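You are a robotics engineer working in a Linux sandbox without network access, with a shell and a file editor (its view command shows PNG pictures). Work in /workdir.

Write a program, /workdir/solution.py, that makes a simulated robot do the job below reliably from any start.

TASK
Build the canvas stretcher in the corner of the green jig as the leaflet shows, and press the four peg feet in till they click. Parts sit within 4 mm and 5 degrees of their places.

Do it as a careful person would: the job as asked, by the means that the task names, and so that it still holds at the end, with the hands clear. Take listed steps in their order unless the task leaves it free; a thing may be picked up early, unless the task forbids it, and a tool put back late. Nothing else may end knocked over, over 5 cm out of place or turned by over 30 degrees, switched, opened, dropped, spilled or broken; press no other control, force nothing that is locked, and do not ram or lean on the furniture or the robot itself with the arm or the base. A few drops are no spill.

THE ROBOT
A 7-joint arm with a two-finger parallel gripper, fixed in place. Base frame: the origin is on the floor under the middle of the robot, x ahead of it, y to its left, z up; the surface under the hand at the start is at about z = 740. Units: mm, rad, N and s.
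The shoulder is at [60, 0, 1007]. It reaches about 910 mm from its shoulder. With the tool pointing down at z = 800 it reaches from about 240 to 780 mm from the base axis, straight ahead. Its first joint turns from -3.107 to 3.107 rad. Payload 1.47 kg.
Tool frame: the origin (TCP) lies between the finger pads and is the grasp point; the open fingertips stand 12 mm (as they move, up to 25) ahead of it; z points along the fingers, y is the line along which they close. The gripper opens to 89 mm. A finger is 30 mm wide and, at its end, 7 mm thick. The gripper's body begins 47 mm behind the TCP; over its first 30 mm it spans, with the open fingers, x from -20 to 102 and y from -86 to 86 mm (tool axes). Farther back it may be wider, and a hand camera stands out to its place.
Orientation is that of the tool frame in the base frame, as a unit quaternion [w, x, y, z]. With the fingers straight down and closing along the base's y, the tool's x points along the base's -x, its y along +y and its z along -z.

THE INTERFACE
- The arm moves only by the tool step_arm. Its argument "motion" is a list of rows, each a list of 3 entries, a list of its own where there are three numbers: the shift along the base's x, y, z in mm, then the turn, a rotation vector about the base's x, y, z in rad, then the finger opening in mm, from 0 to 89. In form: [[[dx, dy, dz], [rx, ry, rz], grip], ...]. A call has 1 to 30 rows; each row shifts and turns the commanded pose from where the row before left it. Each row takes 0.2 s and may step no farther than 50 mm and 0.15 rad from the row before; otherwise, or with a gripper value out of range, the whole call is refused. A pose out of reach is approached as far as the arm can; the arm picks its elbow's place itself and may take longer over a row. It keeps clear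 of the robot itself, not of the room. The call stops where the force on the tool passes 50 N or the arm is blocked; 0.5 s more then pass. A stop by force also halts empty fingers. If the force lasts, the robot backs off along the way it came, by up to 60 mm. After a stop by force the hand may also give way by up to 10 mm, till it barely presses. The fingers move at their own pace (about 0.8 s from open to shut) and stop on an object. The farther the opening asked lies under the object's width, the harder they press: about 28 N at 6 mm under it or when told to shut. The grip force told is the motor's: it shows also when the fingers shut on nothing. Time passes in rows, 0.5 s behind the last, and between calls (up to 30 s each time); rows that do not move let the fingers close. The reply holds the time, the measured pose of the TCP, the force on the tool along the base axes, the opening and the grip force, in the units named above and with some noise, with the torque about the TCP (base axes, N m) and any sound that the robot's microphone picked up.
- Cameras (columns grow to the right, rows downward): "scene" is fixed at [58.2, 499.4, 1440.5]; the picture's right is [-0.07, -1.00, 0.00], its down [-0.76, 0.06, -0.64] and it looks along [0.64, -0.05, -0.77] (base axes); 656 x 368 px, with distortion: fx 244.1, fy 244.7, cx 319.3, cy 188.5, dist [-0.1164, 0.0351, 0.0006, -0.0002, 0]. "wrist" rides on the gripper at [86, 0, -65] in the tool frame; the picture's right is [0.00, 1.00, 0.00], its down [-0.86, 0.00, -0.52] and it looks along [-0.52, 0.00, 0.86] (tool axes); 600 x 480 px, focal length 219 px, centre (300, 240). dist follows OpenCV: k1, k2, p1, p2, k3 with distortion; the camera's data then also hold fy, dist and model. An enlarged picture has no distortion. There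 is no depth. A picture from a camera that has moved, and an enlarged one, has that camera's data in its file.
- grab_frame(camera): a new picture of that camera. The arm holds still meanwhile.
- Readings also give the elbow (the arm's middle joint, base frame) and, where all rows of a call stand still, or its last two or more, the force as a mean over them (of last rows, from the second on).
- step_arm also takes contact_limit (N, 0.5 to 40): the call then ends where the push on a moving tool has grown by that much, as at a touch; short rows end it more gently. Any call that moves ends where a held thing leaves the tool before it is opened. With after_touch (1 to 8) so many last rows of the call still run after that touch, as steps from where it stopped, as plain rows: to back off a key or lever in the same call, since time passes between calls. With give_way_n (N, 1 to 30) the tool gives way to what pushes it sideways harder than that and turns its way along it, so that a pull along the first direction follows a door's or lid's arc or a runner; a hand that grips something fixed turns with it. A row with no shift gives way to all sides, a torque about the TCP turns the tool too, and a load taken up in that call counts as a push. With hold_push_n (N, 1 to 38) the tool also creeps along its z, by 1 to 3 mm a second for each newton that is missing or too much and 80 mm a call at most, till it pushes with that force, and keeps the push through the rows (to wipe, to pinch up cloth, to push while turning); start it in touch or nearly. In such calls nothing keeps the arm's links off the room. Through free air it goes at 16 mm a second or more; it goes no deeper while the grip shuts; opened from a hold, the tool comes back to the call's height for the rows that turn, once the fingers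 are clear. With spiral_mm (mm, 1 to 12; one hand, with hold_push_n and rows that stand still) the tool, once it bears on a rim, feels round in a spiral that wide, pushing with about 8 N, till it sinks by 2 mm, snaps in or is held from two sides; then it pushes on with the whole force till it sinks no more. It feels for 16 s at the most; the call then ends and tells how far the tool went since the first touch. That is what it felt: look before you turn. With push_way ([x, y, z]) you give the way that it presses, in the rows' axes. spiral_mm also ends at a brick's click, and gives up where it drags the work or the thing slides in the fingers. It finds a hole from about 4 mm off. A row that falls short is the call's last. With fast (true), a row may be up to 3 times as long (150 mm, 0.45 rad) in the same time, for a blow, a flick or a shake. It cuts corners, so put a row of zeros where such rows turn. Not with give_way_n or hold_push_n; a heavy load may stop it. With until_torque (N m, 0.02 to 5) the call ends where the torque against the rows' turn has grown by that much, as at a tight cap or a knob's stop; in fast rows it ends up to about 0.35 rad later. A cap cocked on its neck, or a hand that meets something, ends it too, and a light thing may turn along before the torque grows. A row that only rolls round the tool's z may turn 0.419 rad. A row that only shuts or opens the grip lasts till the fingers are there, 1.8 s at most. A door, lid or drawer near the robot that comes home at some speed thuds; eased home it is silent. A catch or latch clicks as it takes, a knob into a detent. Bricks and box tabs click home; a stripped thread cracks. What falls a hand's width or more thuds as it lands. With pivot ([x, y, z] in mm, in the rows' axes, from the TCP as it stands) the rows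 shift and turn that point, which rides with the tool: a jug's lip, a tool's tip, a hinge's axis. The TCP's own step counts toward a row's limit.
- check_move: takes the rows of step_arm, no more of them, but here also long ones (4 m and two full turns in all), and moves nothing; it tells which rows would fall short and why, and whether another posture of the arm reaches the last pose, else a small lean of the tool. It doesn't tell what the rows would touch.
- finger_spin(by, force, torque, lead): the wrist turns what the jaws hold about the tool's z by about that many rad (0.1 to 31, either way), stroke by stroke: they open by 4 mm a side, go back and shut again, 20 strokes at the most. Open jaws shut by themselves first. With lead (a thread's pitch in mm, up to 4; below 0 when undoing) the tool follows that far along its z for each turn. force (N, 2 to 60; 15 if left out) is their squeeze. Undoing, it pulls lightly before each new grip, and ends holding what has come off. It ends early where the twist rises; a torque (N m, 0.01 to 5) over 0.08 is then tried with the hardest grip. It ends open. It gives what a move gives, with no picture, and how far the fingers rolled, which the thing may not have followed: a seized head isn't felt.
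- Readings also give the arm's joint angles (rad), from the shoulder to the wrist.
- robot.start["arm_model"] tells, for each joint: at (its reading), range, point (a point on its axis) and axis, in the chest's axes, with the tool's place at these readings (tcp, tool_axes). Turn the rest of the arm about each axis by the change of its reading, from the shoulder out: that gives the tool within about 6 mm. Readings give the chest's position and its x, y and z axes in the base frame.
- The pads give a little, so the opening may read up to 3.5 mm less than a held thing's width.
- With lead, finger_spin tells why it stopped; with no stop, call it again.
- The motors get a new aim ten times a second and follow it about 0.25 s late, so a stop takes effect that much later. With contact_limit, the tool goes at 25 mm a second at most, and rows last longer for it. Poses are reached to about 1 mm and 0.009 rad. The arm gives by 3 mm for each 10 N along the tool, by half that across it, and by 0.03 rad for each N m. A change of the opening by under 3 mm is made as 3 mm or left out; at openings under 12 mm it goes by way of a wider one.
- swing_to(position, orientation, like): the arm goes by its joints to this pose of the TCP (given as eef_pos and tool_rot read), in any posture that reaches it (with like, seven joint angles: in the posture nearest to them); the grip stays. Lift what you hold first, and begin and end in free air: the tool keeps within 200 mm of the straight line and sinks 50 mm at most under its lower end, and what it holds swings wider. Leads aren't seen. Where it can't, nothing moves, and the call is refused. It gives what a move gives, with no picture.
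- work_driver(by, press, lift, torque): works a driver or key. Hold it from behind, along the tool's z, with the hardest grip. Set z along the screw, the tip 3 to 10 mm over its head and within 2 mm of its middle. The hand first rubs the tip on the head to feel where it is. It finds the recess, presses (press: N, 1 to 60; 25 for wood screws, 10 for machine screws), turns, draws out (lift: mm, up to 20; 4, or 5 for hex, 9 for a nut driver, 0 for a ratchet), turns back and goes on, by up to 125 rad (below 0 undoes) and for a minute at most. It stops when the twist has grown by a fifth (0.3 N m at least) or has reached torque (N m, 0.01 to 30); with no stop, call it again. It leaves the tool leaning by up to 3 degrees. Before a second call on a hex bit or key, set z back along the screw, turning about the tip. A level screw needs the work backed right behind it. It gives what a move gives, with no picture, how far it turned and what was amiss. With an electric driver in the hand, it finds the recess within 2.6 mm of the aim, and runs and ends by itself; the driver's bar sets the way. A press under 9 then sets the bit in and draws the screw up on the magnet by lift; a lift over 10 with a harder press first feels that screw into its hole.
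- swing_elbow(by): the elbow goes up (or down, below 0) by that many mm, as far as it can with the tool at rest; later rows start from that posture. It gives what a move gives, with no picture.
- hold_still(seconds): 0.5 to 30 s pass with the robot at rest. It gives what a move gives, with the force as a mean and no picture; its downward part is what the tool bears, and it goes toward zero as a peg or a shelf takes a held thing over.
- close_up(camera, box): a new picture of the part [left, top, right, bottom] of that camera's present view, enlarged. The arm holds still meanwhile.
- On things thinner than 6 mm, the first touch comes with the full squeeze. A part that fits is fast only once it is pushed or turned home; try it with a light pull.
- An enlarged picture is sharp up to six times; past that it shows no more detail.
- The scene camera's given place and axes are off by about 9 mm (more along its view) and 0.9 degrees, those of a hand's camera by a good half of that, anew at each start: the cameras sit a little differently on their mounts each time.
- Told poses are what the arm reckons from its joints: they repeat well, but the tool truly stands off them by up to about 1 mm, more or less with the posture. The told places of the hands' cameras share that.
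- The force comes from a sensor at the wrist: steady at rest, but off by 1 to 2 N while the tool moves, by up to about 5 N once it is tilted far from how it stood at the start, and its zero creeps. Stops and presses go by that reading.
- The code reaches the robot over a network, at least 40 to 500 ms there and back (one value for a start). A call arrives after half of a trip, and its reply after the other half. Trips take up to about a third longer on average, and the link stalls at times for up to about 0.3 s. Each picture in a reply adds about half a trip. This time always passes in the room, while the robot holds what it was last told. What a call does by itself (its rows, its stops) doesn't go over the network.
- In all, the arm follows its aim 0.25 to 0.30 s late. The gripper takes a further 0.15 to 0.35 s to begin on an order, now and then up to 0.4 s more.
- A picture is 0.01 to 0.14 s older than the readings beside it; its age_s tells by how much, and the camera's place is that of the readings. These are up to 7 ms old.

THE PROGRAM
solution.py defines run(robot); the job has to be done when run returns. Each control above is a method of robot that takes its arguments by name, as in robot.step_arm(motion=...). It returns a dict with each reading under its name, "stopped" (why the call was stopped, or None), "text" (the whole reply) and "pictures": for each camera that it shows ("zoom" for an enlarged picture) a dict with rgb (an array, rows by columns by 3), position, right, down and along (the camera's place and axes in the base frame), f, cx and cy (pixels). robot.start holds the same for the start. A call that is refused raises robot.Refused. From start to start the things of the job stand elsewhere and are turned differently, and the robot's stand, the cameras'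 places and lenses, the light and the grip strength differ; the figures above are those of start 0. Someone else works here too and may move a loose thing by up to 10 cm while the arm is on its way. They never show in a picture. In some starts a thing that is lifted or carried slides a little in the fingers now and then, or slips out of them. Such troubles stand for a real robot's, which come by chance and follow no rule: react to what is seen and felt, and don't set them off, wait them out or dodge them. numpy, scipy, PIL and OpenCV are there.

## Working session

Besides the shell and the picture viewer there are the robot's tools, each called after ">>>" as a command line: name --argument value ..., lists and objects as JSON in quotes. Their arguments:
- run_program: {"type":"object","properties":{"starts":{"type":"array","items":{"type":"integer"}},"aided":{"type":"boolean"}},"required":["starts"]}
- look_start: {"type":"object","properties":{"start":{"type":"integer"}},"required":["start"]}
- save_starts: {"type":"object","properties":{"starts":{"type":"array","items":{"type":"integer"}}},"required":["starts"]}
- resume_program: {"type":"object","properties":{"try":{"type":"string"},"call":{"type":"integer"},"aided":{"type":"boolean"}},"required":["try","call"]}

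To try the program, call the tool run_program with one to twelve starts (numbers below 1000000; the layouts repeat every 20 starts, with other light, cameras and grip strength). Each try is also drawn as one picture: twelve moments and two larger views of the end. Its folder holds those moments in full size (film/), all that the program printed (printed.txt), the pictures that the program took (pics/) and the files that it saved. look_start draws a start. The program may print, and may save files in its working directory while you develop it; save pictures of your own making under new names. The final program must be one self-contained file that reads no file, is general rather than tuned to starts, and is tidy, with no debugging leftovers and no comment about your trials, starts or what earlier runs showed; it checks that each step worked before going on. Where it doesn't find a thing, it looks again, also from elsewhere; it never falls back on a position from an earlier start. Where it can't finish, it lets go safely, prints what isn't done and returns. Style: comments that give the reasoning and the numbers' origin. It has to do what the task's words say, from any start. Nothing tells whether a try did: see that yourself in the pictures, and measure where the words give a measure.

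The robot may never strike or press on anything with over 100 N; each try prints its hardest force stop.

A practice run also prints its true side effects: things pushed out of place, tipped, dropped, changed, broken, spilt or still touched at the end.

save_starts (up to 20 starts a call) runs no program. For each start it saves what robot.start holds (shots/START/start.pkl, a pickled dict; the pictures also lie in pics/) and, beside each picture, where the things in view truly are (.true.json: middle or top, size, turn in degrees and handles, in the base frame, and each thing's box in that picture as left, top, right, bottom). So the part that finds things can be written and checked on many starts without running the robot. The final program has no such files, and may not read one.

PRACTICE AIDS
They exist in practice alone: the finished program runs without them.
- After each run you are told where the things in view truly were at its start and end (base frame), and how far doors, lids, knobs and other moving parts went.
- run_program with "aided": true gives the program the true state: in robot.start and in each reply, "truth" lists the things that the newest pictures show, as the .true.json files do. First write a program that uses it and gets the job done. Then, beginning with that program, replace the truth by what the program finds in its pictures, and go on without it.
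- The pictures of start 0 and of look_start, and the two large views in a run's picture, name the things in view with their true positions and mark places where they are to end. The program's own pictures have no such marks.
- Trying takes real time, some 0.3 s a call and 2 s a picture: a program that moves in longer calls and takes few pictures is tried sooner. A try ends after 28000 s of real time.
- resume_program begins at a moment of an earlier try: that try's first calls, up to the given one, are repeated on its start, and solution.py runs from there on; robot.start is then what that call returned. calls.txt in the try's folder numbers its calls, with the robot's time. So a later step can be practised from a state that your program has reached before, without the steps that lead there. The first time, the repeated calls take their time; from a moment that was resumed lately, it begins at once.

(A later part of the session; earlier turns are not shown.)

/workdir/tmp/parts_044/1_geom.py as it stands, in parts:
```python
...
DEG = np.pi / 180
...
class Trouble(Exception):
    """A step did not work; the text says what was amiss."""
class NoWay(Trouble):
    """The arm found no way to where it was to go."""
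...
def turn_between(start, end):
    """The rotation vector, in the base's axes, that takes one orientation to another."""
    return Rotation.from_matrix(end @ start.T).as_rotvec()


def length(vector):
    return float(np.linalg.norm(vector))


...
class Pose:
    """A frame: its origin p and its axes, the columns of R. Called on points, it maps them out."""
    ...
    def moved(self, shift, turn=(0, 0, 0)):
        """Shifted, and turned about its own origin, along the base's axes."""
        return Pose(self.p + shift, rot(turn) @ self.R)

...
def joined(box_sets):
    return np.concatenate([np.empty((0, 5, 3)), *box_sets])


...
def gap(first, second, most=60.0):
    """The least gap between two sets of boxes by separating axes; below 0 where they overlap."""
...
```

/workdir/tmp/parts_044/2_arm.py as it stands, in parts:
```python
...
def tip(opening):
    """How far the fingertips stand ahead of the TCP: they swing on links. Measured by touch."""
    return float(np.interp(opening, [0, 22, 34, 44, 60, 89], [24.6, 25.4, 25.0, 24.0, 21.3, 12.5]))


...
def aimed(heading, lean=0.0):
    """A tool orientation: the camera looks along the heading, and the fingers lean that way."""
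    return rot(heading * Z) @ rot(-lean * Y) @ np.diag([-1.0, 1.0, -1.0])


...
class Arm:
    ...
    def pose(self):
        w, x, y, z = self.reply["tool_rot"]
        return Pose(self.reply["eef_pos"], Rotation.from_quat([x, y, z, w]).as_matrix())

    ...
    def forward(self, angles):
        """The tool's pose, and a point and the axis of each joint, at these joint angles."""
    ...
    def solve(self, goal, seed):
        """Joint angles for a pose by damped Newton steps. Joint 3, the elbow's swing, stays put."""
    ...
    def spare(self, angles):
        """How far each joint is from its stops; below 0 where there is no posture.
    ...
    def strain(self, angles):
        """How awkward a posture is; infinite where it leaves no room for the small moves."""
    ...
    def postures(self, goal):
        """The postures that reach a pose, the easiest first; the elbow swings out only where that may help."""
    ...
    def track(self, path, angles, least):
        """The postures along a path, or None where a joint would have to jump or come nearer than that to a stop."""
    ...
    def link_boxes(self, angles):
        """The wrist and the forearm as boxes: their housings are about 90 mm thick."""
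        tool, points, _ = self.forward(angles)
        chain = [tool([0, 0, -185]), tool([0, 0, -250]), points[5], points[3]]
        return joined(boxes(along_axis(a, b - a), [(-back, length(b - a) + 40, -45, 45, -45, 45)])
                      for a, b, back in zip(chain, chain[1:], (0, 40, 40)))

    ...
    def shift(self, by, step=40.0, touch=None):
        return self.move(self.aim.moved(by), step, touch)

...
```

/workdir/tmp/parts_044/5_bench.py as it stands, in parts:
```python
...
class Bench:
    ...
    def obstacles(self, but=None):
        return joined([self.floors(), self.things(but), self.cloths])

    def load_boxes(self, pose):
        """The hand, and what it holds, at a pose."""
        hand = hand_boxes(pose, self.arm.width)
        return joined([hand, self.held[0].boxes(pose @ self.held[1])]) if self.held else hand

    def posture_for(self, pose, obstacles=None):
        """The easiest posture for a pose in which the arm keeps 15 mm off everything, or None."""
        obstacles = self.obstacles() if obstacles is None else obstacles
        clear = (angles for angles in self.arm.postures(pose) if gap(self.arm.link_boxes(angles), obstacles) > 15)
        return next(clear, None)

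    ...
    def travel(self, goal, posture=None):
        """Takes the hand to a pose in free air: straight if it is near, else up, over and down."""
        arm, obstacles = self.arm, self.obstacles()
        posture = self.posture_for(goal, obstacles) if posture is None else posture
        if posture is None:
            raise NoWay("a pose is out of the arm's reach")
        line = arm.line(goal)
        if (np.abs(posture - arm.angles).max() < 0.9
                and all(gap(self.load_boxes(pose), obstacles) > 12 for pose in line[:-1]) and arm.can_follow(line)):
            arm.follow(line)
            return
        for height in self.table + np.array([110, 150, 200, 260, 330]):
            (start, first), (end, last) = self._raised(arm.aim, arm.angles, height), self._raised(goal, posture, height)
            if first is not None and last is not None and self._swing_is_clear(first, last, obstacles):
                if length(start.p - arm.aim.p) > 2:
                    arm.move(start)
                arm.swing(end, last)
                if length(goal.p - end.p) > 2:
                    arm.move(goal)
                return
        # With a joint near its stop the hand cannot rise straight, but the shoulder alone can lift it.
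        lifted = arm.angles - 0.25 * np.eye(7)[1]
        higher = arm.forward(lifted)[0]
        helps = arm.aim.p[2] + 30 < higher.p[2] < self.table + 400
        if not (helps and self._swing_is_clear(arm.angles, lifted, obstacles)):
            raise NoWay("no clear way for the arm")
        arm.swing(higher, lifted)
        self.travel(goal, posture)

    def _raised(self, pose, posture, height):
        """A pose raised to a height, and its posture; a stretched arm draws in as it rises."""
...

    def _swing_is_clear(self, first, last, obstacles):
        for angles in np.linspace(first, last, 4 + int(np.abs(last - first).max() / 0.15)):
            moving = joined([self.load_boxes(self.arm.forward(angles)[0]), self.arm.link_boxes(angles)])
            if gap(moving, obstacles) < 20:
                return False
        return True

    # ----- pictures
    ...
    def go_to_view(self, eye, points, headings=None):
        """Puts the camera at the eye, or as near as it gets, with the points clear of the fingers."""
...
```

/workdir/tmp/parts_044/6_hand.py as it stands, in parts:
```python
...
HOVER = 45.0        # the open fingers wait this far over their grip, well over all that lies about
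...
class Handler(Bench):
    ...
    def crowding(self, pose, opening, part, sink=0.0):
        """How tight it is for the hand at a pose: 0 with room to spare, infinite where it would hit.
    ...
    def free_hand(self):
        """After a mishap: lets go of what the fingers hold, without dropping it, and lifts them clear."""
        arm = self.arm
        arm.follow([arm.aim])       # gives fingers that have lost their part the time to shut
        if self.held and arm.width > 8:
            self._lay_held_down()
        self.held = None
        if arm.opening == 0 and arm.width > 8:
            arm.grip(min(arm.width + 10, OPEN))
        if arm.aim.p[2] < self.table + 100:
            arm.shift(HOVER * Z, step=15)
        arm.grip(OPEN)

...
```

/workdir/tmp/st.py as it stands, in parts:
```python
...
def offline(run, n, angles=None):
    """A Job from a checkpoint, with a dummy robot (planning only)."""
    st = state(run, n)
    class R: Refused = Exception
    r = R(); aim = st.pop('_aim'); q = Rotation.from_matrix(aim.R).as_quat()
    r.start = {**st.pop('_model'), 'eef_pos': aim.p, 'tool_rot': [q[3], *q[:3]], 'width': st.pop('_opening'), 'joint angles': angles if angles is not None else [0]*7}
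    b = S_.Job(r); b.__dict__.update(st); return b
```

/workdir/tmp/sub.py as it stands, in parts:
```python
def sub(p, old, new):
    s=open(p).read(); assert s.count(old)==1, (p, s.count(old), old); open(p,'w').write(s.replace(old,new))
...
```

```bash
cd /workdir && cat parts/7_job.py
```

```text
# ---------------------------------------------------------------------------------------------
# The job
# ---------------------------------------------------------------------------------------------

# The first long bar's place on the jig, 1 mm off the short fence so that nothing rubs on that.
# Its y points out of its mortise, and its x to the left.
CORNER = level([JIG_FENCES[1][1] + LONG.half + 1.0, JIG_FENCES[0][2] - LONG.width / 2, THICK / 2], np.pi)
HALF_DEPTH = LONG.width / 2 + SHORT.half_body       # from a long bar's middle line to the frame's
PEG_HEIGHT = PEG_SEAT - PEG_HEAD                    # of a peg that is home, over the frame
RUB = 4.0                   # N: on a peg that seeks its hole; its friction is then too little to drag the frame
HARDEST_PRESS = 45.0        # N: the most that a push fit takes, and under the 50 N at which the arm stops


class Member:
    """One of the frame's bars. Its place is in the first bar's frame.

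    Its berth is where it is set down, from its place along the jig's axes: 10 mm short of its joints.
    """

    def __init__(self, name, kind, place, berth):
        self.name, self.kind, self.place, self.berth = name, kind, place, np.array([*berth, 0])
        self.begin(None)

    def begin(self, bar):
        self.bar, self.home, self.slides = bar, False, 0
        self.grips = []                 # the grip that it was last slid with
        self.bias = Pose([0, 0, 0])     # where the arm feels the bar, from where the camera sees it


class Foot:
    """One of the frame's corners, at one end of a long bar, and the peg in it."""

    def __init__(self, name, member, end):
        self.name, self.member, self.end = name, member, end
        self.peg, self.home, self.presses = None, False, 0

    @property
    def hole(self):
        return self.member.bar.pose([self.end * LONG.hole, 0, THICK / 2])


class Job(Handler):
    """The leaflet's steps."""

    def __init__(self, robot):
        super().__init__(robot)
        self.members = [Member("first long bar", LONG, Pose([0, 0, 0]), (5, -22)),
                        Member("left short bar", SHORT, level([LONG.hole, HALF_DEPTH, 0], np.pi / 2), (5, -44)),
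                        Member("right short bar", SHORT, level([-LONG.hole, HALF_DEPTH, 0], np.pi / 2), (0, -44)),
                        Member("cross brace", BRACE, level([0, HALF_DEPTH, 0], np.pi / 2), (0, -22)),
                        Member("second long bar", LONG, level([0, 2 * HALF_DEPTH, 0], np.pi), (0, -44))]
        # The far pegs go in first, so that the hand need not reach over the near ones.
        first, second = self.members[0], self.members[-1]
        self.feet = [Foot("far left peg", first, 1), Foot("far right peg", first, -1),
                     Foot("near left peg", second, -1), Foot("near right peg", second, 1)]
        self.ready = False

    def work(self, mishaps=30):
        """Does the job. After a mishap it frees the hand, looks at everything anew and goes on."""
        for left in range(mishaps, -1, -1):
            try:
                self.free_hand()
                if not self.ready:
                    self.set_up()
                    self.ready = True
                self.survey()
                self.check_frame()
                self.note_planted()
                for _ in range(60):     # the job takes some 25 steps
                    if not self.next_step():
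                        break
                return
            # A fit to a picture that shows nothing of its model may end in a ValueError.
            except (Trouble, self.robot.Refused, ValueError) as trouble:
                if not left:
                    raise
                print(f"Looking again: {trouble}.")

    def undone(self):
        return [step.name for step in self.members + self.feet if not step.home]

    def next_step(self):
        """Does the first thing that is not yet as the leaflet shows. Returns False if nothing is left to do."""
        member = next((member for member in self.members if not member.home), None)
        foot = next((foot for foot in self.feet if not foot.home and foot.presses < 3), None)
        if member:
            if self.clear_jig(but=None if member.bar else member.kind.name):
                return True
            self.slide(member) if member.bar else self.bring(member)
        elif foot:
            self.press(foot) if foot.peg else self.plant(foot)
        return bool(member or foot)

    def clear_jig(self, but):
        """Takes a part that has strayed on to the jig back to a board. Returns True if it has moved one."""
        for part in self.loose:
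            if part.name != but and gap(part.boxes(), boxes(self.jig, [(-132, 140, -130, 122, 0, 60)])) < 0:
                self.inspect(part)
                if self.put_aside(part, on_jig=False) or self.drag_clear(part):
                    return True
        return False

    def fetch(self, name, grips_for, goals, sink=0.0):
        """Carries a loose part to over one of the goals, and returns that goal.

        A part that lies awkwardly is only laid down better, and None is returned.
        """
        def plan_for(part):
            return not stands(part) and self.choose_grip(part, grips_for(part), goals, sink=sink)

        def serves(part, place):
            before, part.pose = part.pose, place
            plan, part.pose = plan_for(part), before
            return plan

        parts = [part for part in self.loose if part.name == name]
        for part in sorted(parts, key=lambda part: length(part.pose.p - self.jig.p)):
            self.inspect(part)
            plan = plan_for(part)
            if plan:
                grip, posture, goal = plan
                self.pick_up(part, grip, posture)
                self.carry(goal)
                return goal
            if self.put_aside(part, on_jig=True, serves=None if stands(part) else partial(serves, part)):
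                return None
        if any(self.drag_clear(part) for part in parts):
            return None
        raise Trouble(f"there is no way to take a {name}" if parts else f"no {name} is to be seen")

    # ----- the frame

    def place_of(self, member):
        first = self.members[0]
        return self.jig @ CORNER if member is first else first.bar.pose @ member.place

    def check_frame(self):
        """Measures the work, and marks which bars are home."""
        lost = self.measure_work()
        if lost:
            # A bar that is gone has to be fetched anew. A closed frame cannot have lost one.
            for member in self.members[self.built.index(lost[0]):] * (not any(foot.peg for foot in self.feet)):
                if member.bar:
                    self.built.remove(member.bar)
                    member.begin(None)
            raise Trouble(f"the {lost[0].name} is not to be seen on the jig")
        for member in (member for member in self.members if member.bar):
            ends = np.outer((-1, 1), X) * (member.kind.hole or member.kind.half)
            right, far, _ = ((member.bar.pose(ends) - self.place_of(member)(ends)) @ self.jig.R).T
            # The second long bar shuts the joints of the bars between, and hides their ends.
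            shut_in = member.kind is not LONG and self.members[-1].bar
            miss = max(np.abs(right).max(), 0 if shut_in else -far.min())
            # A pin finds its way through holes up to 1.6 mm apart. What is home is not moved for a trifle.
            trifle = 2.0 if member is self.members[0] else 1.5
            member.home = miss < (trifle if member.home else 0.9) + 0.2 * max(member.slides - 4, 0)

    def bring(self, member):
        """Fetches a bar and sets it down in its berth."""
        berth, about = self.place_of(member).moved(self.jig.R @ member.berth), level([0, 0, 0], np.pi)
        goal = self.fetch(member.kind.name, bar_grips, [berth] if member.kind is LONG else [berth, berth @ about])
        if goal:
            bar = self.held[0]
            self.measure_held_bar()
            self.set_down(goal)
            bar.pose = level([*bar.pose.p[:2], berth.p[2]], bearing(bar.pose.x if goal is berth else -bar.pose.x))
            self.loose.remove(bar)
            self.built.append(bar)
            member.begin(bar)
            self.check_frame()

    def slide(self, member):
        """Takes a bar on the jig by its upper part, lines it up with its place and slides it home."""
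        arm, bar, place, inward = self.arm, member.bar, self.place_of(member), self.jig.y
        if member.slides > 13:
            raise Trouble(f"the {member.name} will not go home")
        grips = [grip for grip in bar_grips(bar, depths=(7.5,)) if grip.opening == grip.width + 24]
        plan = self.choose_grip(bar, grips + member.grips, [place], carried=False)
        member.slides += 1
        if not plan:
            raise NoWay(f"there is no room to take hold of the {member.name}")
        grip, posture, _ = plan
        member.grips = [Grip(grip.hold, grip.width, grip.opening, cost=-1)]     # the bias holds for this grip
        # A bar with tenons is first only set straight, clear of the fence, to learn the bias.
        rehearsal = member.kind is not LONG and member.slides == 1
        if rehearsal:
            place = place.moved(2 * self.jig.x + ((bar.pose.p - place.p) @ inward) * inward)
        start, end = (pose @ member.bias @ grip.hold for pose in (bar.pose, place))
        lined_up = end.moved(((start.p - end.p) @ inward) * inward)
        # Shutting the fingers draws the bar to their middle, by up to 6 mm, more finely than the arm could nudge it.
        taken = lined_up.moved(((start.p - lined_up.p) @ bar.pose.x) * bar.pose.x)
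        drawn = length(taken.p - start.p) + 40 * length(turn_between(start.R, taken.R))
        taken = start.towards(taken, 6 / max(drawn, 6))
        arm.grip(grip.opening)
        self.travel(taken.moved(HOVER * Z), arm.solve(taken.moved(HOVER * Z), posture))
        self.lower_round(bar, taken.moved(-5 * inward))
        arm.arrive(taken, inward, 2.5)
        self.close_on(bar, grip.width)
        # The bar just skims the plate: the arm's error of half a millimetre downward would feel like a touch.
        height = arm.pose.p[2] + 0.6
        self._slide_held(lined_up.at_height(height), end.at_height(height), push=not rehearsal)
        felt = arm.pose @ grip.hold.inverse()
        bar.pose = level([*felt.p[:2], place.p[2]], bearing(felt.x)) @ member.bias.inverse()
        arm.grip(grip.opening)
        arm.shift(HOVER * Z, step=15)
        self.check_frame()
        turn = wrap(bearing(felt.x) - bearing(bar.pose.x))
        member.bias = level([0, np.clip(bar.pose.local(felt.p)[1], -3, 3), 0], np.clip(turn, -0.02, 0.02))

    def _slide_held(self, lined_up, end, push):
        """Slides along the jig till the end is reached or, with a push, felt. A touch on the way ends it."""
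        arm, inward = self.arm, self.jig.y

        def held_up(goal, step):
            # The sensor's error in motion can feign a touch, so only one that comes again counts.
            return all(arm.move(goal, step, TOUCH) for _ in range(2))

        way = (end.p - lined_up.p) @ inward
        off = length((lined_up.p - arm.aim.p)[:2]) + 100 * length(turn_between(arm.aim.R, lined_up.R))
        if off > 0.8 and held_up(lined_up, 1.5):
            return
        if way > 12:        # the 10 mm before the joints serve to take up the arm's error
            if held_up(lined_up.moved(3 * inward), 1):
                return
            arm.true_up(inward, Z)
            if held_up(lined_up.moved(7 * inward), 1):
                return
        if way > 5 and held_up(end.moved(-3.5 * inward), 1.8):
            return
        if push:
            arm.move(end.moved(2.5 * inward), step=0.4, touch=TOUCH)

    # ----- the pegs

    def plant(self, foot):
        """Fetches a peg and stands it in a corner's hole."""
        pin_down = [self.jig.R @ rot(angle * DEG * Z) @ rot(np.pi / 2 * Y) for angle in range(0, 360, 30)]
        goals = [Pose(foot.hole + (PEG_POINT + 1) * Z, R) for R in pin_down]
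        if not self.fetch(Peg.name, lambda _: planting_grips(), goals, sink=9.0):
            return
        peg = self.held[0]
        if not any(self._feel_in(self._aim_peg(foot.hole)) for _ in range(3)):
            raise Trouble(f"the {foot.name} does not find its hole")
        self.let_go()       # it sinks on by itself, till its catch bears
        self._seat(peg, foot)

    def note_planted(self):
        """A peg that a survey has found upright over a corner's hole stands in it."""
        for foot, part in itertools.product(self.feet, list(self.loose)):
            if (foot.member.bar and not foot.peg and part.name == Peg.name and abs(part.pose.x[2]) > 0.8
                    and length(part.pose.p - foot.hole - (PEG_SEAT + 2) * Z) < 6):
                self._seat(part, foot)

    def _seat(self, peg, foot):
        self.loose.remove(peg)
        self.built.append(peg)
        foot.peg, peg.pose = peg, along_axis(foot.hole + (PEG_SEAT + 2) * Z, -Z)

    def _feel_in(self, at_rim):
        """Lowers the held peg till the pads meet the frame, 5 to 9 mm on. Returns False if its pin stays outside.

        The pin's round end slides in from about 1.2 mm off. From farther it is rubbed round till it does.
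        """
        arm = self.arm
        room = corners(boxes(at_rim, fingertip_spans(arm.width)))[:, 2].min() - (self.jig.p[2] + THICK)
        if room < 4:
            raise Trouble("the peg has slid too far back between the pads")
        well_in = at_rim.p[2] - min(room - 1.8, 6.0)
        if arm.move(at_rim.moved(11 * Z), step=4, touch=TOUCH + 1):
            return False
        arm.arrive(at_rim.moved(4 * Z), -Z)
        unloaded, steps = arm.force[2], 0
        arm.move(at_rim.moved(-9 * Z), step=0.7, touch=TOUCH - 0.5)
        for _ in range(40):
            if arm.pose.p[2] < well_in:
                return True
            push = arm.force[2] - unloaded
            steps += push > RUB - 1     # the spiral waits while the pin sinks
            # Its steps and its turns lie 1.3 mm apart. Once the pin is in, the hand goes where it leads.
            aim = at_rim.moved(0.73 * np.sqrt(steps) * rot(3.54 * np.sqrt(steps) * Z) @ X)
            if arm.pose.p[2] < at_rim.p[2] - 3.5 and push < RUB - 1:
                aim = Pose(arm.pose.p, at_rim.R)
            arm.move(aim.at_height(arm.aim.p[2] - np.clip(0.5 * (RUB - push), -1, 1.5)))
        return False

    def _aim_peg(self, hole):
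        """The tool's pose that puts the held peg upright with its point on a hole, from a picture of both."""
        arm, peg = self.arm, self.held[0]
        for _ in range(3):
            # From this height the hole shows between the fingers, under the peg.
            arm.shift((hole[2] + 62 - (arm.aim @ self.held[1]).p[2]) * Z, step=15)
            peg.pose = arm.pose @ self.held[1]
            shot = self.shoot(np.vstack([corners(peg.boxes()), hole + 12 * np.array([X, -X, Y, -Y])]))
            mark, fitted = fit_held_peg(shot, peg)
            # Slid farther, it is half hidden by the pads and cannot be measured. It may hang by its head, 22 mm lower.
            if mark < 0.8 or length(fitted.pose.p - peg.pose.p) > 11 or fitted.pose.x @ peg.pose.x < np.cos(15 * DEG):
                self.held = peg, self.held[1] @ Pose(22 * X)
                raise Trouble("the peg has slid in the fingers")
            inside_hand = arm.pose.inverse() @ fitted.pose
            self.held = peg, inside_hand
            share, seen = fit_hole(shot, hole, fitted.boxes())
            R = rot(np.cross(fitted.pose.x, -Z)) @ arm.pose.R
            at_rim = Pose((seen if share > 0.6 else hole) - R @ inside_hand([PEG_POINT, 0, 0]), R)
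            over = at_rim.moved((62 - PEG_POINT) * Z)
            if share > 0.6 and length(over.p - arm.pose.p) < 6 and length(turn_between(arm.pose.R, R)) < 5 * DEG:
                return at_rim
            arm.move(over, step=4, touch=TOUCH + 1)
        raise Trouble("the hole is not to be seen under the peg")

    def press(self, foot):
        """Presses a peg home with the shut fingertips, a few newtons at a time, till it clicks."""
        arm, hole = self.arm, foot.hole
        arm.grip(0)
        overs = [Pose(hole + (PEG_HEIGHT + 25 + tip(0)) * Z, aimed(heading * DEG)) for heading in range(0, 360, 30)]
        over = min(overs, key=lambda pose: arm.strain(self.posture_for(pose))
                   + self.crowding(pose.moved(-25 * Z), 0, foot.peg) + 0.1 * length(turn_between(arm.aim.R, pose.R)))
        self.travel(over)
        if not arm.shift(-30 * Z, step=1, touch=TOUCH - 0.5):
            self.built.remove(foot.peg)
            foot.peg = None
            raise Trouble(f"the {foot.name} does not stand in its hole")
        foot.presses += 1
        unloaded, touched = arm.force, arm.aim
        for _ in range(45):
            push = arm.force - unloaded
            if foot.home or push[2] > HARDEST_PRESS or arm.pose.p[2] < over.p[2] - 30:
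                break
            # The arm bends outward under the load; giving way to the side keeps the push straight.
            arm.shift(np.r_[np.clip(0.25 * push[:2], -1.5, 1.5), -2.0 if push[2] < HARDEST_PRESS - 9 else -1.0])
            foot.home = any(sound in str(arm.reply.get("heard")) for sound in ("snap", "click"))
        # The load is taken off the way it came, or the fingertips would drag the frame along.
        arm.follow(arm.line(touched, 3) + arm.line(over, 15, touched))
        arm.grip(OPEN)
        if not foot.home:       # the holes under it may be out of line: the bars are judged strictly again
            for member in self.members[1:]:
                member.home = False
        self.check_frame()


def run(robot):
    job = Job(robot)
    try:
        job.work()
    except (Trouble, robot.Refused, ValueError) as trouble:
        print(f"Giving up: {trouble}.")
        with suppress(Trouble, robot.Refused):
            job.free_hand()
    if job.undone():
        print(f"Not done: {', '.join(job.undone())}.")
    else:
        print("The stretcher is built and its four pegs have clicked in.")
```

```bash
cd /workdir && cat tmp/st.py; cat tmp/routes.py; cat build.sh resume.sh py; cat parts/dev_run.py; sed -n 80,140p parts/dev_log.py | cut -c1-260
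```

```text
from off import *
import solution as S_, io
def state(run, n):
    class R: pass
    with open(glob.glob('/workdir/runs/%s*/state_%d.pkl'%(run,n))[0],'rb') as f:
        return S_._U(f).load()
def offline(run, n, angles=None):
    """A Job from a checkpoint, with a dummy robot (planning only)."""
    st = state(run, n)
    class R: Refused = Exception
    r = R(); aim = st.pop('_aim'); q = Rotation.from_matrix(aim.R).as_quat()
    r.start = {**st.pop('_model'), 'eef_pos': aim.p, 'tool_rot': [q[3], *q[:3]], 'width': st.pop('_opening'), 'joint angles': angles if angles is not None else [0]*7}
    b = S_.Job(r); b.__dict__.update(st); return b
from st import *
import time, re
S=S_
for run in sys.argv[1:]:
  for d in sorted(glob.glob('/workdir/runs/%s*'%run)):
    name=os.path.basename(d); log=open(d+'/log.txt').read()
    out=[]; t0=time.process_time()
    for n,what in re.findall(r'## CHECKPOINT (\d+) *\n## (plant)',log):
        b=offline(name,int(n))
        foot=next(f for f in b.feet if not f.home)
        goals=[S.Pose(foot.hole+(PEG_POINT+1)*Z,b.jig.R@rot(a*DEG*Z)@rot(np.pi/2*Y)) for a in range(0,360,30)]
        parts=[p for p in b.loose if p.name==S.Peg.name]
        p=min(parts,key=lambda p:length(p.pose.p-b.jig.p))
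        r=b.choose_grip(p,S.planting_grips(),goals,sink=9.)
        if not r: out.append('-'); continue
        g,q,goal=r
        path=next(b.carry_paths(p,g.hold,g.width,p.pose@g.hold,q,goal))
        L=np.array([b.jig.local((t@g.hold.inverse()).p) for t in path])
        via=np.linalg.norm(L[:,:2]-[0,40],axis=1).min()<1
        off=L[3:][L[3:,0]>160]
        ps=b.arm.track(path,q,0)
        out.append('%s n%d z%.0f-%.0f/%.0f s%.1f'%('V' if via else 'o',len(path),off[:,2].min() if len(off) else 0,off[:,2].max() if len(off) else 0,L[-1,2],b.arm.strain(ps[-1])))
    print(name[4:],'%.0fs'%(time.process_time()-t0),' | '.join(out),flush=True)
#!/bin/bash
cd /workdir; cat parts/[1-9]_*.py "$@" > solution.py; python3 -c "import ast;ast.parse(open('solution.py').read())"
python3 lint.py
#!/bin/bash
# resume.sh RUN CALL 'python statements using b'   -> builds solution.py that restores a checkpoint
cd /workdir; d=$(ls -d runs/$1*)
{ echo "BLOB = '$(base64 -w0 $d/state_$2.pkl)'"
  echo "def run(robot):"; echo "    robot = LogRobot(robot)"; echo "    b = restore(robot, BLOB)"; echo "    try:"
  echo "$3" | sed 's/^/        /'; echo "    finally:"; echo "        dump(robot)"; } > tmp/dev_resume.py
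./build.sh parts/dev_log.py tmp/dev_resume.py
#!/bin/bash
cd /workdir; PYTHONPATH=/workdir:$PYTHONPATH exec python3 "$@"
def run(robot):
    robot = LogRobot(robot)
    try:
        _run(robot)
    finally:
        dump(robot); print('calls', robot.n)
            raise
        if after: self.robot.note('##', name, after(self, r, *a, **k), '(%.0fs)' % (_time.process_time() - t) if _time.process_time() - t > 8 else '')
        return r
    setattr(cls, name, g)
def _misses(b):
    out = []
    for m in b.members:
        if m.bar:
            ends = np.outer((-1, 1), X) * (m.kind.hole or m.kind.half)
            e = ((m.bar.pose(ends) - b.place_of(m)(ends)) @ b.jig.R)[:, :2]
            out.append('%s%s' % ('*' if m.home else '', ','.join('%.1f' % v for v in e.T.ravel())))
    return ' | '.join(out) + '  jig %s %.2f' % (b.jig.p[:2].round(1), bearing(b.jig.x) / DEG)
_hook(Job, 'set_up', lambda b, r: '%s %.2f mount %s' % (b.jig.p.round(1), bearing(b.jig.x) / DEG, b.mount.round(1)))
_hook(Job, 'survey', lambda b, r: ' '.join(_where(b, p) for p in b.loose))
_hook(Job, 'inspect', lambda b, r, p: _where(b, p))
_hook(Job, 'check_frame', lambda b, r: _misses(b))
_hook(Job, 'pick_up', before=lambda b, p, g, q: '%s w%d/%d cost %.1f hold %s lean %.0f' % (_where(b, p), g.width, g.opening, g.cost, g.hold.p.round(), np.degrees(np.arccos(min(1, -(p.pose @ g.hold).z[2])))))
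_hook(Job, 'measure_held_bar', lambda b, r: '%s %s' % (b.held[1].p.round(1), b.held[1].x.round(3)), lambda b: '%s %s' % (b.held[1].p.round(1), b.held[1].x.round(3)))
_hook(Job, 'slide', lambda b, r, m: 'bias %.2f %.2f' % (m.bias.p[1], bearing(m.bias.x) / DEG), lambda b, m: m.name)
_hook(Job, '_aim_peg', lambda b, r, h: 'in hand %s %s hole off %s' % (b.held[1].p.round(1), b.held[1].x.round(2), ((r @ b.held[1])([PEG_POINT, 0, 0]) - h).round(1)))
for _n in ('drag_clear', 'put_aside', 'carry', 'set_down', 'press', 'plant', 'bring'): _hook(Job, _n, before=lambda b, *a, **k: getattr(a[0], 'name', ''))
_hook(Job, '_feel_in', lambda b, r, a: '%s %s n%d pads %.1f' % (r, (b.arm.pose.p - a.p).round(1), b.robot.n, corners(boxes(b.arm.pose, fingertip_spans(b.arm.width)))[:, 2].min() - b.jig.p[2] - THICK))
_hook(Job, 'press', lambda b, r, f: '%s' % f.home)
_me = mortise_evidence
def mortise_evidence(shot, bar, others):
    r = _me(shot, bar, others); _LOG[0].note('## mortise %.2f' % r); return r
_next = Job.next_step
def _next_step(self):
    checkpoint(self)
    return _next(self)
Job.next_step = _next_step
_run = run
```

```bash
cd /workdir && grep -l "no clear way\|no place to look" runs/0[2-4]*/log.txt; for r in 033_start59 041_start51; do grep -n -B6 -A3 "no clear way" runs/$r/log.txt | cut -c1-220; done
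```

```text
runs/027_start36/log.txt
runs/028_start36/log.txt
runs/030_start39/log.txt
runs/033_start50/log.txt
runs/033_start59/log.txt
runs/041_start51/log.txt
runs/044_start63/log.txt
830-712 1242s step_arm n1 d[0. 0. 0.] w0.00 g33  -> [372.3, -156.3, 803.0] F [-1.3, -1.3, -1.1] w 32.8 q [-2.276,0.562,1.166,2.714,1.185,0.721,-2.796]  
831-713 1243s step_arm n3 d[ 0.  0. 45.] w0.00 g33  -> [372.3, -156.5, 847.2] F [-1.4, -1.2, -1.2] w 32.8 q [-2.560,0.328,1.482,2.751,1.243,0.913,-2.691]  
832-714 1244s hold_still {'seconds': 0.5} -> [372.5, -156.6, 847.5] F [-1.6, -1.3, -1.0] w 32.8 q [-2.557,0.333,1.475,2.749,1.239,0.913,-2.693]  
833-## CHECKPOINT 714 
834-## press near right peg
835-715 1246s step_arm n1 d[0. 0. 0.] w0.00 g0  -> [372.4, -156.6, 847.5] F [-1.5, -1.4, -1.2] w 0.0 q [-2.557,0.333,1.477,2.749,1.239,0.913,-2.693]  
836:## TROUBLE in press no clear way for the arm
837-716 1247s step_arm n1 d[0. 0. 0.] w0.00 g0  -> [372.4, -156.6, 847.5] F [-1.5, -1.2, -1.3] w 0.0 q [-2.557,0.333,1.477,2.749,1.239,0.913,-2.693]  
838-717 1249s step_arm n1 d[0. 0. 0.] w0.00 g89  -> [372.4, -156.6, 847.5] F [-1.4, -1.4, -1.3] w 88.9 q [-2.557,0.333,1.477,2.749,1.239,0.913,-2.693]  
839-718 1250s step_arm n1 d[0. 0. 3.] w0.00 g89  -> [372.4, -156.8, 850.4] F [-1.2, -1.3, -1.3] w 88.9 q [-2.587,0.321,1.506,2.751,1.241,0.923,-2.684]  
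1059-900 1609s step_arm n1 d[0. 0. 0.] w0.00 g33  -> [322.4, -105.5, 801.5] F [-0.2, 0.3, -0.9] w 32.9 q [-0.105,0.185,-1.025,2.882,1.457,1.335,-2.990]  
1060-901 1610s step_arm n3 d[ 0.  0. 45.] w0.00 g33  -> [322.2, -104.9, 846.3] F [-0.2, 0.7, -0.7] w 32.9 q [-0.175,-0.309,-1.021,2.967,1.182,0.993,-2.697]  
1061-902 1612s hold_still {'seconds': 0.5} -> [322.3, -105.5, 846.4] F [-0.1, 0.9, -0.8] w 32.9 q [-0.175,-0.305,-1.023,2.964,1.182,0.997,-2.698]  
1062-## CHECKPOINT 902 
1063-## press near right peg
1064-903 1613s step_arm n1 d[0. 0. 0.] w0.00 g0  -> [322.3, -105.4, 846.3] F [0.1, 0.8, -1.0] w 0.0 q [-0.175,-0.305,-1.023,2.964,1.182,0.997,-2.698]  
1065:## TROUBLE in press no clear way for the arm
1066-904 1614s step_arm n1 d[0. 0. 0.] w0.00 g0  -> [322.3, -105.5, 846.3] F [0.2, 1.0, -0.9] w 0.0 q [-0.175,-0.305,-1.023,2.964,1.182,0.997,-2.698]  
1067-905 1616s step_arm n1 d[0. 0. 0.] w0.00 g89  -> [322.3, -105.4, 846.3] F [0.1, 0.8, -0.7] w 88.8 q [-0.175,-0.305,-1.023,2.964,1.182,0.997,-2.698]  
1068-906 1617s step_arm n1 d[0.  0.  3.4] w0.00 g89  -> [322.4, -105.2, 849.3] F [0.1, 0.6, -1.0] w 88.8 q [-0.190,-0.330,-1.009,2.969,1.164,0.984,-2.677]  
```

```bash
cd /workdir && cat > tmp/stuck.py <<'EOF'
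from st import *
import time
S=S_
cases=[('044_start63',709,[-1.171,1.033,1.421,2.740,0.447,0.332,-2.066]),('033_start59',714,[-2.557,0.333,1.475,2.749,1.239,0.913,-2.693]),('041_start51',902,[-0.175,-0.305,-1.023,2.964,1.182,0.997,-2.698])]
for run,n,q in cases:
    b=offline(run,n,q); arm=b.arm; q=np.array(q); ob=b.obstacles()
    print(run,'ranges',arm.ranges.round(2).tolist())
    print(' spare',arm.spare(q).round(2),'strain',arm.strain(q),'gap hand',gap(b.load_boxes(arm.aim),ob),'links',gap(arm.link_boxes(q),ob), 'tool z',arm.aim.z.round(2))
    tool,pts,ax=arm.forward(q); print(' elbow',pts[3].round(),'wrist',pts[5].round(), 'model tool', tool.p.round(), arm.aim.p.round())
    for h in b.table+np.array([110,150,200,260,330]):
        r=b._raised(arm.aim,q,h); print('  raised',h.round(),None if r[1] is None else r[1].round(2))
    for j in range(7):
        for s in (-.25,.25):
            l=q+s*np.eye(7)[j]; t=arm.forward(l)[0]
            print('  j',j+1,s,'dz %.0f'%(t.p[2]-tool.p[2]),'strain %.2f'%arm.strain(l),b._swing_is_clear(q,l,ob))
EOF
./py tmp/stuck.py
```

```text
044_start63 ranges [[-3.05, 3.05], [-2.02, 2.06], [-3.05, 3.05], [-0.05, 3.16], [-3.05, 3.05], [-1.66, 3.11], [-3.05, 3.05]]
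 spare [1.88 1.03 1.63 0.42 2.61 0.33 0.99] strain 2.0859500000000004 gap hand 16.440899301607967 links 60.0 tool z [-0.24  0.89 -0.4 ]
 elbow [ 207. -215. 1150.] wrist [305.  75. 978.] model tool [312. 297. 846.] [314. 296. 847.]
  raised 850.0 [-1.19  1.06  1.42  2.75  0.37  0.32 -2.01]
  raised 890.0 [-1.31  1.31  1.42  2.76 -0.4   0.39 -1.34]
  raised 940.0 None
  raised 1000.0 None
  raised 1070.0 None
  j 1 -0.25 dz 0 strain 2.09 False
  j 1 0.25 dz 0 strain 2.09 False
  j 2 -0.25 dz -38 strain 2.09 False
  j 2 0.25 dz 48 strain 2.09 False
  j 3 -0.25 dz -73 strain 1.84 False
  j 3 0.25 dz 75 strain 2.34 False
  j 4 -0.25 dz 31 strain 1.72 False
  j 4 0.25 dz -12 strain 2.59 False
  j 5 -0.25 dz -2 strain 2.05 False
  j 5 0.25 dz 2 strain 2.12 False
  j 6 -0.25 dz -16 strain inf False
  j 6 0.25 dz 24 strain 1.85 False
  j 7 -0.25 dz 0 strain 2.09 False
  j 7 0.25 dz -0 strain 2.09 False
033_start59 ranges [[-3.05, 3.05], [-2.02, 2.06], [-3.05, 3.05], [-0.05, 3.16], [-3.05, 3.05], [-1.66, 3.11], [-3.05, 3.05]]
 spare [0.5  1.73 1.58 0.41 1.82 0.91 0.36] strain 2.723429999999999 gap hand 16.1965233282644 links 60.0 tool z [ 0.8   0.45 -0.39]
 elbow [   5.  -99. 1282.] wrist [ 179. -226. 1005.] model tool [ 372. -157.  848.] [ 372. -157.  847.]
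  raised 850.0 [-2.55  0.24  1.47  2.74  1.29  1.   -2.71]
  raised 890.0 None
  raised 940.0 None
  raised 1000.0 None
  raised 1070.0 None
  j 1 -0.25 dz 0 strain 3.22 False
  j 1 0.25 dz 0 strain 2.52 False
  j 2 -0.25 dz -38 strain 2.72 False
  j 2 0.25 dz 48 strain 2.72 False
  j 3 -0.25 dz -26 strain 2.47 False
  j 3 0.25 dz 23 strain 2.97 False
  j 4 -0.25 dz 67 strain 2.34 False
  j 4 0.25 dz -37 strain 3.22 False
  j 5 -0.25 dz -16 strain 2.69 False
  j 5 0.25 dz 15 strain 2.76 False
  j 6 -0.25 dz -38 strain 2.72 False
  j 6 0.25 dz 48 strain 2.72 False
  j 7 -0.25 dz -0 strain inf False
  j 7 0.25 dz 0 strain 2.25 False
041_start51 ranges [[-3.05, 3.05], [-2.02, 2.06], [-3.05, 3.05], [-0.05, 3.16], [-3.05, 3.05], [-1.66, 3.11], [-3.05, 3.05]]
 spare [2.88 1.72 2.03 0.2  1.87 1.   0.36] strain 2.497539999999999 gap hand 15.815188160923153 links 60.0 tool z [ 0.79  0.46 -0.4 ]
 elbow [  -9.  -33. 1295.] wrist [ 134. -177. 1007.] model tool [ 322. -106.  846.] [ 323. -106.  846.]
  raised 850.0 [-0.18 -0.34 -1.02  2.97  1.16  0.98 -2.67]
  raised 890.0 None
  raised 940.0 None
  raised 1000.0 None
  raised 1070.0 None
  j 1 -0.25 dz 0 strain 2.50 False
  j 1 0.25 dz 0 strain 2.50 False
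  j 2 -0.25 dz 73 strain 2.50 False
  j 2 0.25 dz -63 strain 2.50 False
  j 3 -0.25 dz -6 strain 2.75 False
  j 3 0.25 dz 2 strain 2.25 False
  j 4 -0.25 dz 62 strain 2.00 False
  j 4 0.25 dz -31 strain inf False
  j 5 -0.25 dz -17 strain 2.46 False
  j 5 0.25 dz 16 strain 2.54 False
  j 6 -0.25 dz -38 strain 2.50 False
  j 6 0.25 dz 48 strain 2.50 False
  j 7 -0.25 dz 0 strain inf False
  j 7 0.25 dz -0 strain 2.01 False
```

```bash
cd /workdir && cat tmp/sub.py && cat > tmp/e1.py <<'EOF'
from sub import *
sub(B, '''            if first is not None and last is not None and self._swing_is_clear(first, last, obstacles):
''', '''            if first is not None and last is not None and self._room_on_swing(first, last, obstacles) > 20:
''')
sub(B, '''        # With a joint near its stop the hand cannot rise straight, but the shoulder alone can lift it.
        lifted = arm.angles - 0.25 * np.eye(7)[1]
        higher = arm.forward(lifted)[0]
        helps = arm.aim.p[2] + 30 < higher.p[2] < self.table + 400
        if not (helps and self._swing_is_clear(arm.angles, lifted, obstacles)):
            raise NoWay("no clear way for the arm")
        arm.swing(higher, lifted)
        self.travel(goal, posture)
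''', '''        self._lift_by_one_joint(obstacles)
        self.travel(goal, posture)

    def _lift_by_one_joint(self, obstacles):
        """From an awkward posture the hand cannot rise straight, but some joint alone lifts it and eases the arm."""
        arm, now = self.arm, self.arm.angles
        room = min(self._room_on_swing(now, now, obstacles), 20)
        for lifted in sorted(now + 0.25 * np.vstack([np.eye(7), -np.eye(7)]), key=arm.strain):
            higher = arm.forward(lifted)[0]
            if (arm.aim.p[2] + 20 < higher.p[2] < self.table + 450 and arm.spare(lifted).min() >= min(arm.spare(now).min(), 0.15)
                    and self._room_on_swing(now, lifted, obstacles) >= room):
                return arm.swing(higher, lifted)
        raise NoWay("no clear way for the arm")
''')
sub(B, '''    def _swing_is_clear(self, first, last, obstacles):
        for angles in np.linspace(first, last, 4 + int(np.abs(last - first).max() / 0.15)):
            moving = joined([self.load_boxes(self.arm.forward(angles)[0]), self.arm.link_boxes(angles)])
            if gap(moving, obstacles) < 20:
                return False
        return True
''', '''    def _room_on_swing(self, first, last, obstacles):
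        """How near the hand and the arm come to anything on a swing between two postures."""
        return min(gap(joined([self.load_boxes(self.arm.forward(angles)[0]), self.arm.link_boxes(angles)]), obstacles)
                   for angles in np.linspace(first, last, 4 + int(np.abs(last - first).max() / 0.15)))
''')
sub(H, '''        if arm.aim.p[2] < self.table + 100:
            arm.shift(HOVER * Z, step=15)
''', '''        if arm.aim.p[2] < self.table + 200:
            with suppress(Trouble):     # a stretched arm rises as far as it can
                arm.shift(HOVER * Z, step=15)
''')
EOF
cd tmp && python3 e1.py && cd .. && ./build.sh parts/dev_log.py parts/dev_run.py
cat > tmp/stuck2.py <<'EOF'
# kinematic stress test of travel from every logged checkpoint posture with high strain
from st import *
import time, re
S=S_
def fake(b):
    arm=b.arm; log=[]
    def setq(q):
        t=arm.forward(q)[0]; r=Rotation.from_matrix(t.R).as_quat()
        arm.reply={**arm.reply,'joint angles':list(q),'eef_pos':t.p,'tool_rot':[r[3],*r[:3]]}; arm.aim=t
    def follow(path,touch=None):
        q=arm.angles
        for p in path:
            q=arm.solve(p,q)
            if q is None: raise S.Trouble('fake out of reach')
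        setq(q); log.append('m')
    def swing(goal,posture,splits=2):
        d=posture-arm.angles; log.append('L%d'%(np.abs(d).argmax()+1) if (np.abs(d)>1e-6).sum()==1 else 's'); setq(posture)
    arm.follow=follow; arm.swing=swing; arm.can_follow=lambda path: arm.track(path,arm.angles,0.02) is not None
    return log
lim=float(sys.argv[1]); bad=tot=0
for run in sys.argv[2:]:
  for d in sorted(glob.glob('/workdir/runs/%s*'%run)):
    name=os.path.basename(d); txt=open(d+'/log.txt').read()
    for q,n in re.findall(r'hold_still .* q \[(.*?)\].*\n## CHECKPOINT (\d+)',txt):
        q=[float(v) for v in q.split(',')]
        try: b=offline(name,int(n),q)
        except Exception as e: print(name,n,'skip',e); break
        s=b.arm.strain(np.array(q))
        if s<lim: continue
        out=[]
        for eye in ([250,60,320],[-400,-70,320],[0,20,305]):
            b=offline(name,int(n),q); log=fake(b); t0=time.process_time(); tot+=1
            try: b.go_to_view(b.jig(eye), b.jig([(eye[0]+x,y,0) for x in (-120,120) for y in (-120,120)]))
            except S.Trouble as e: log.append(' FAIL %s'%e); bad+=1
            out.append(''.join(log))
        for f in b.feet:
          if f.peg and not f.home:
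            b=offline(name,int(n),q); log=fake(b); arm=b.arm; tot+=1
            overs=[S.Pose(f.hole+(S.PEG_HEIGHT+25+S.tip(0))*Z,S.aimed(h*DEG)) for h in range(0,360,30)]
            over=min(overs,key=lambda pose: arm.strain(b.posture_for(pose))+b.crowding(pose.moved(-25*Z),0,f.peg)+0.1*S.length(S.turn_between(arm.aim.R,pose.R)))
            try: b.travel(over)
            except S.Trouble as e: log.append(' FAIL %s'%e); bad+=1
            out.append('P:'+''.join(log))
        if any('L' in o or 'FAIL' in o for o in out): print(name,n,'strain %.1f'%s,' | '.join(out),flush=True)
print(bad,'of',tot)
EOF
timeout 560 ./py tmp/stuck2.py 0.8 044 033 041
```

```text
def sub(p, old, new):
    s=open(p).read(); assert s.count(old)==1, (p, s.count(old), old); open(p,'w').write(s.replace(old,new))
def between(p, a, b, new):
    s=open(p).read(); i=s.index(a); j=s.index(b,i) if b else len(s); open(p,'w').write(s[:i]+new+s[j:])
G,A,T,V,W,P,F,B,H,J=['/workdir/parts/'+n+'.py' for n in '1_geom 2_arm 3_things 4_vision 4_wood 4_x_pegs 4_y_fixtures 5_bench 6_hand 7_job'.split()]
044_start63 709 strain 2.1 L4L2L6ms | L4L2L6msm | L4L2L6msm | P:L4L2L6msm
033_start59 714 strain 2.7 L4s | L4ms | L4ms | P:L4msm
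041_start51 902 strain 2.5 L4s | L4s | L4s | P:L4sm
0 of 221
```

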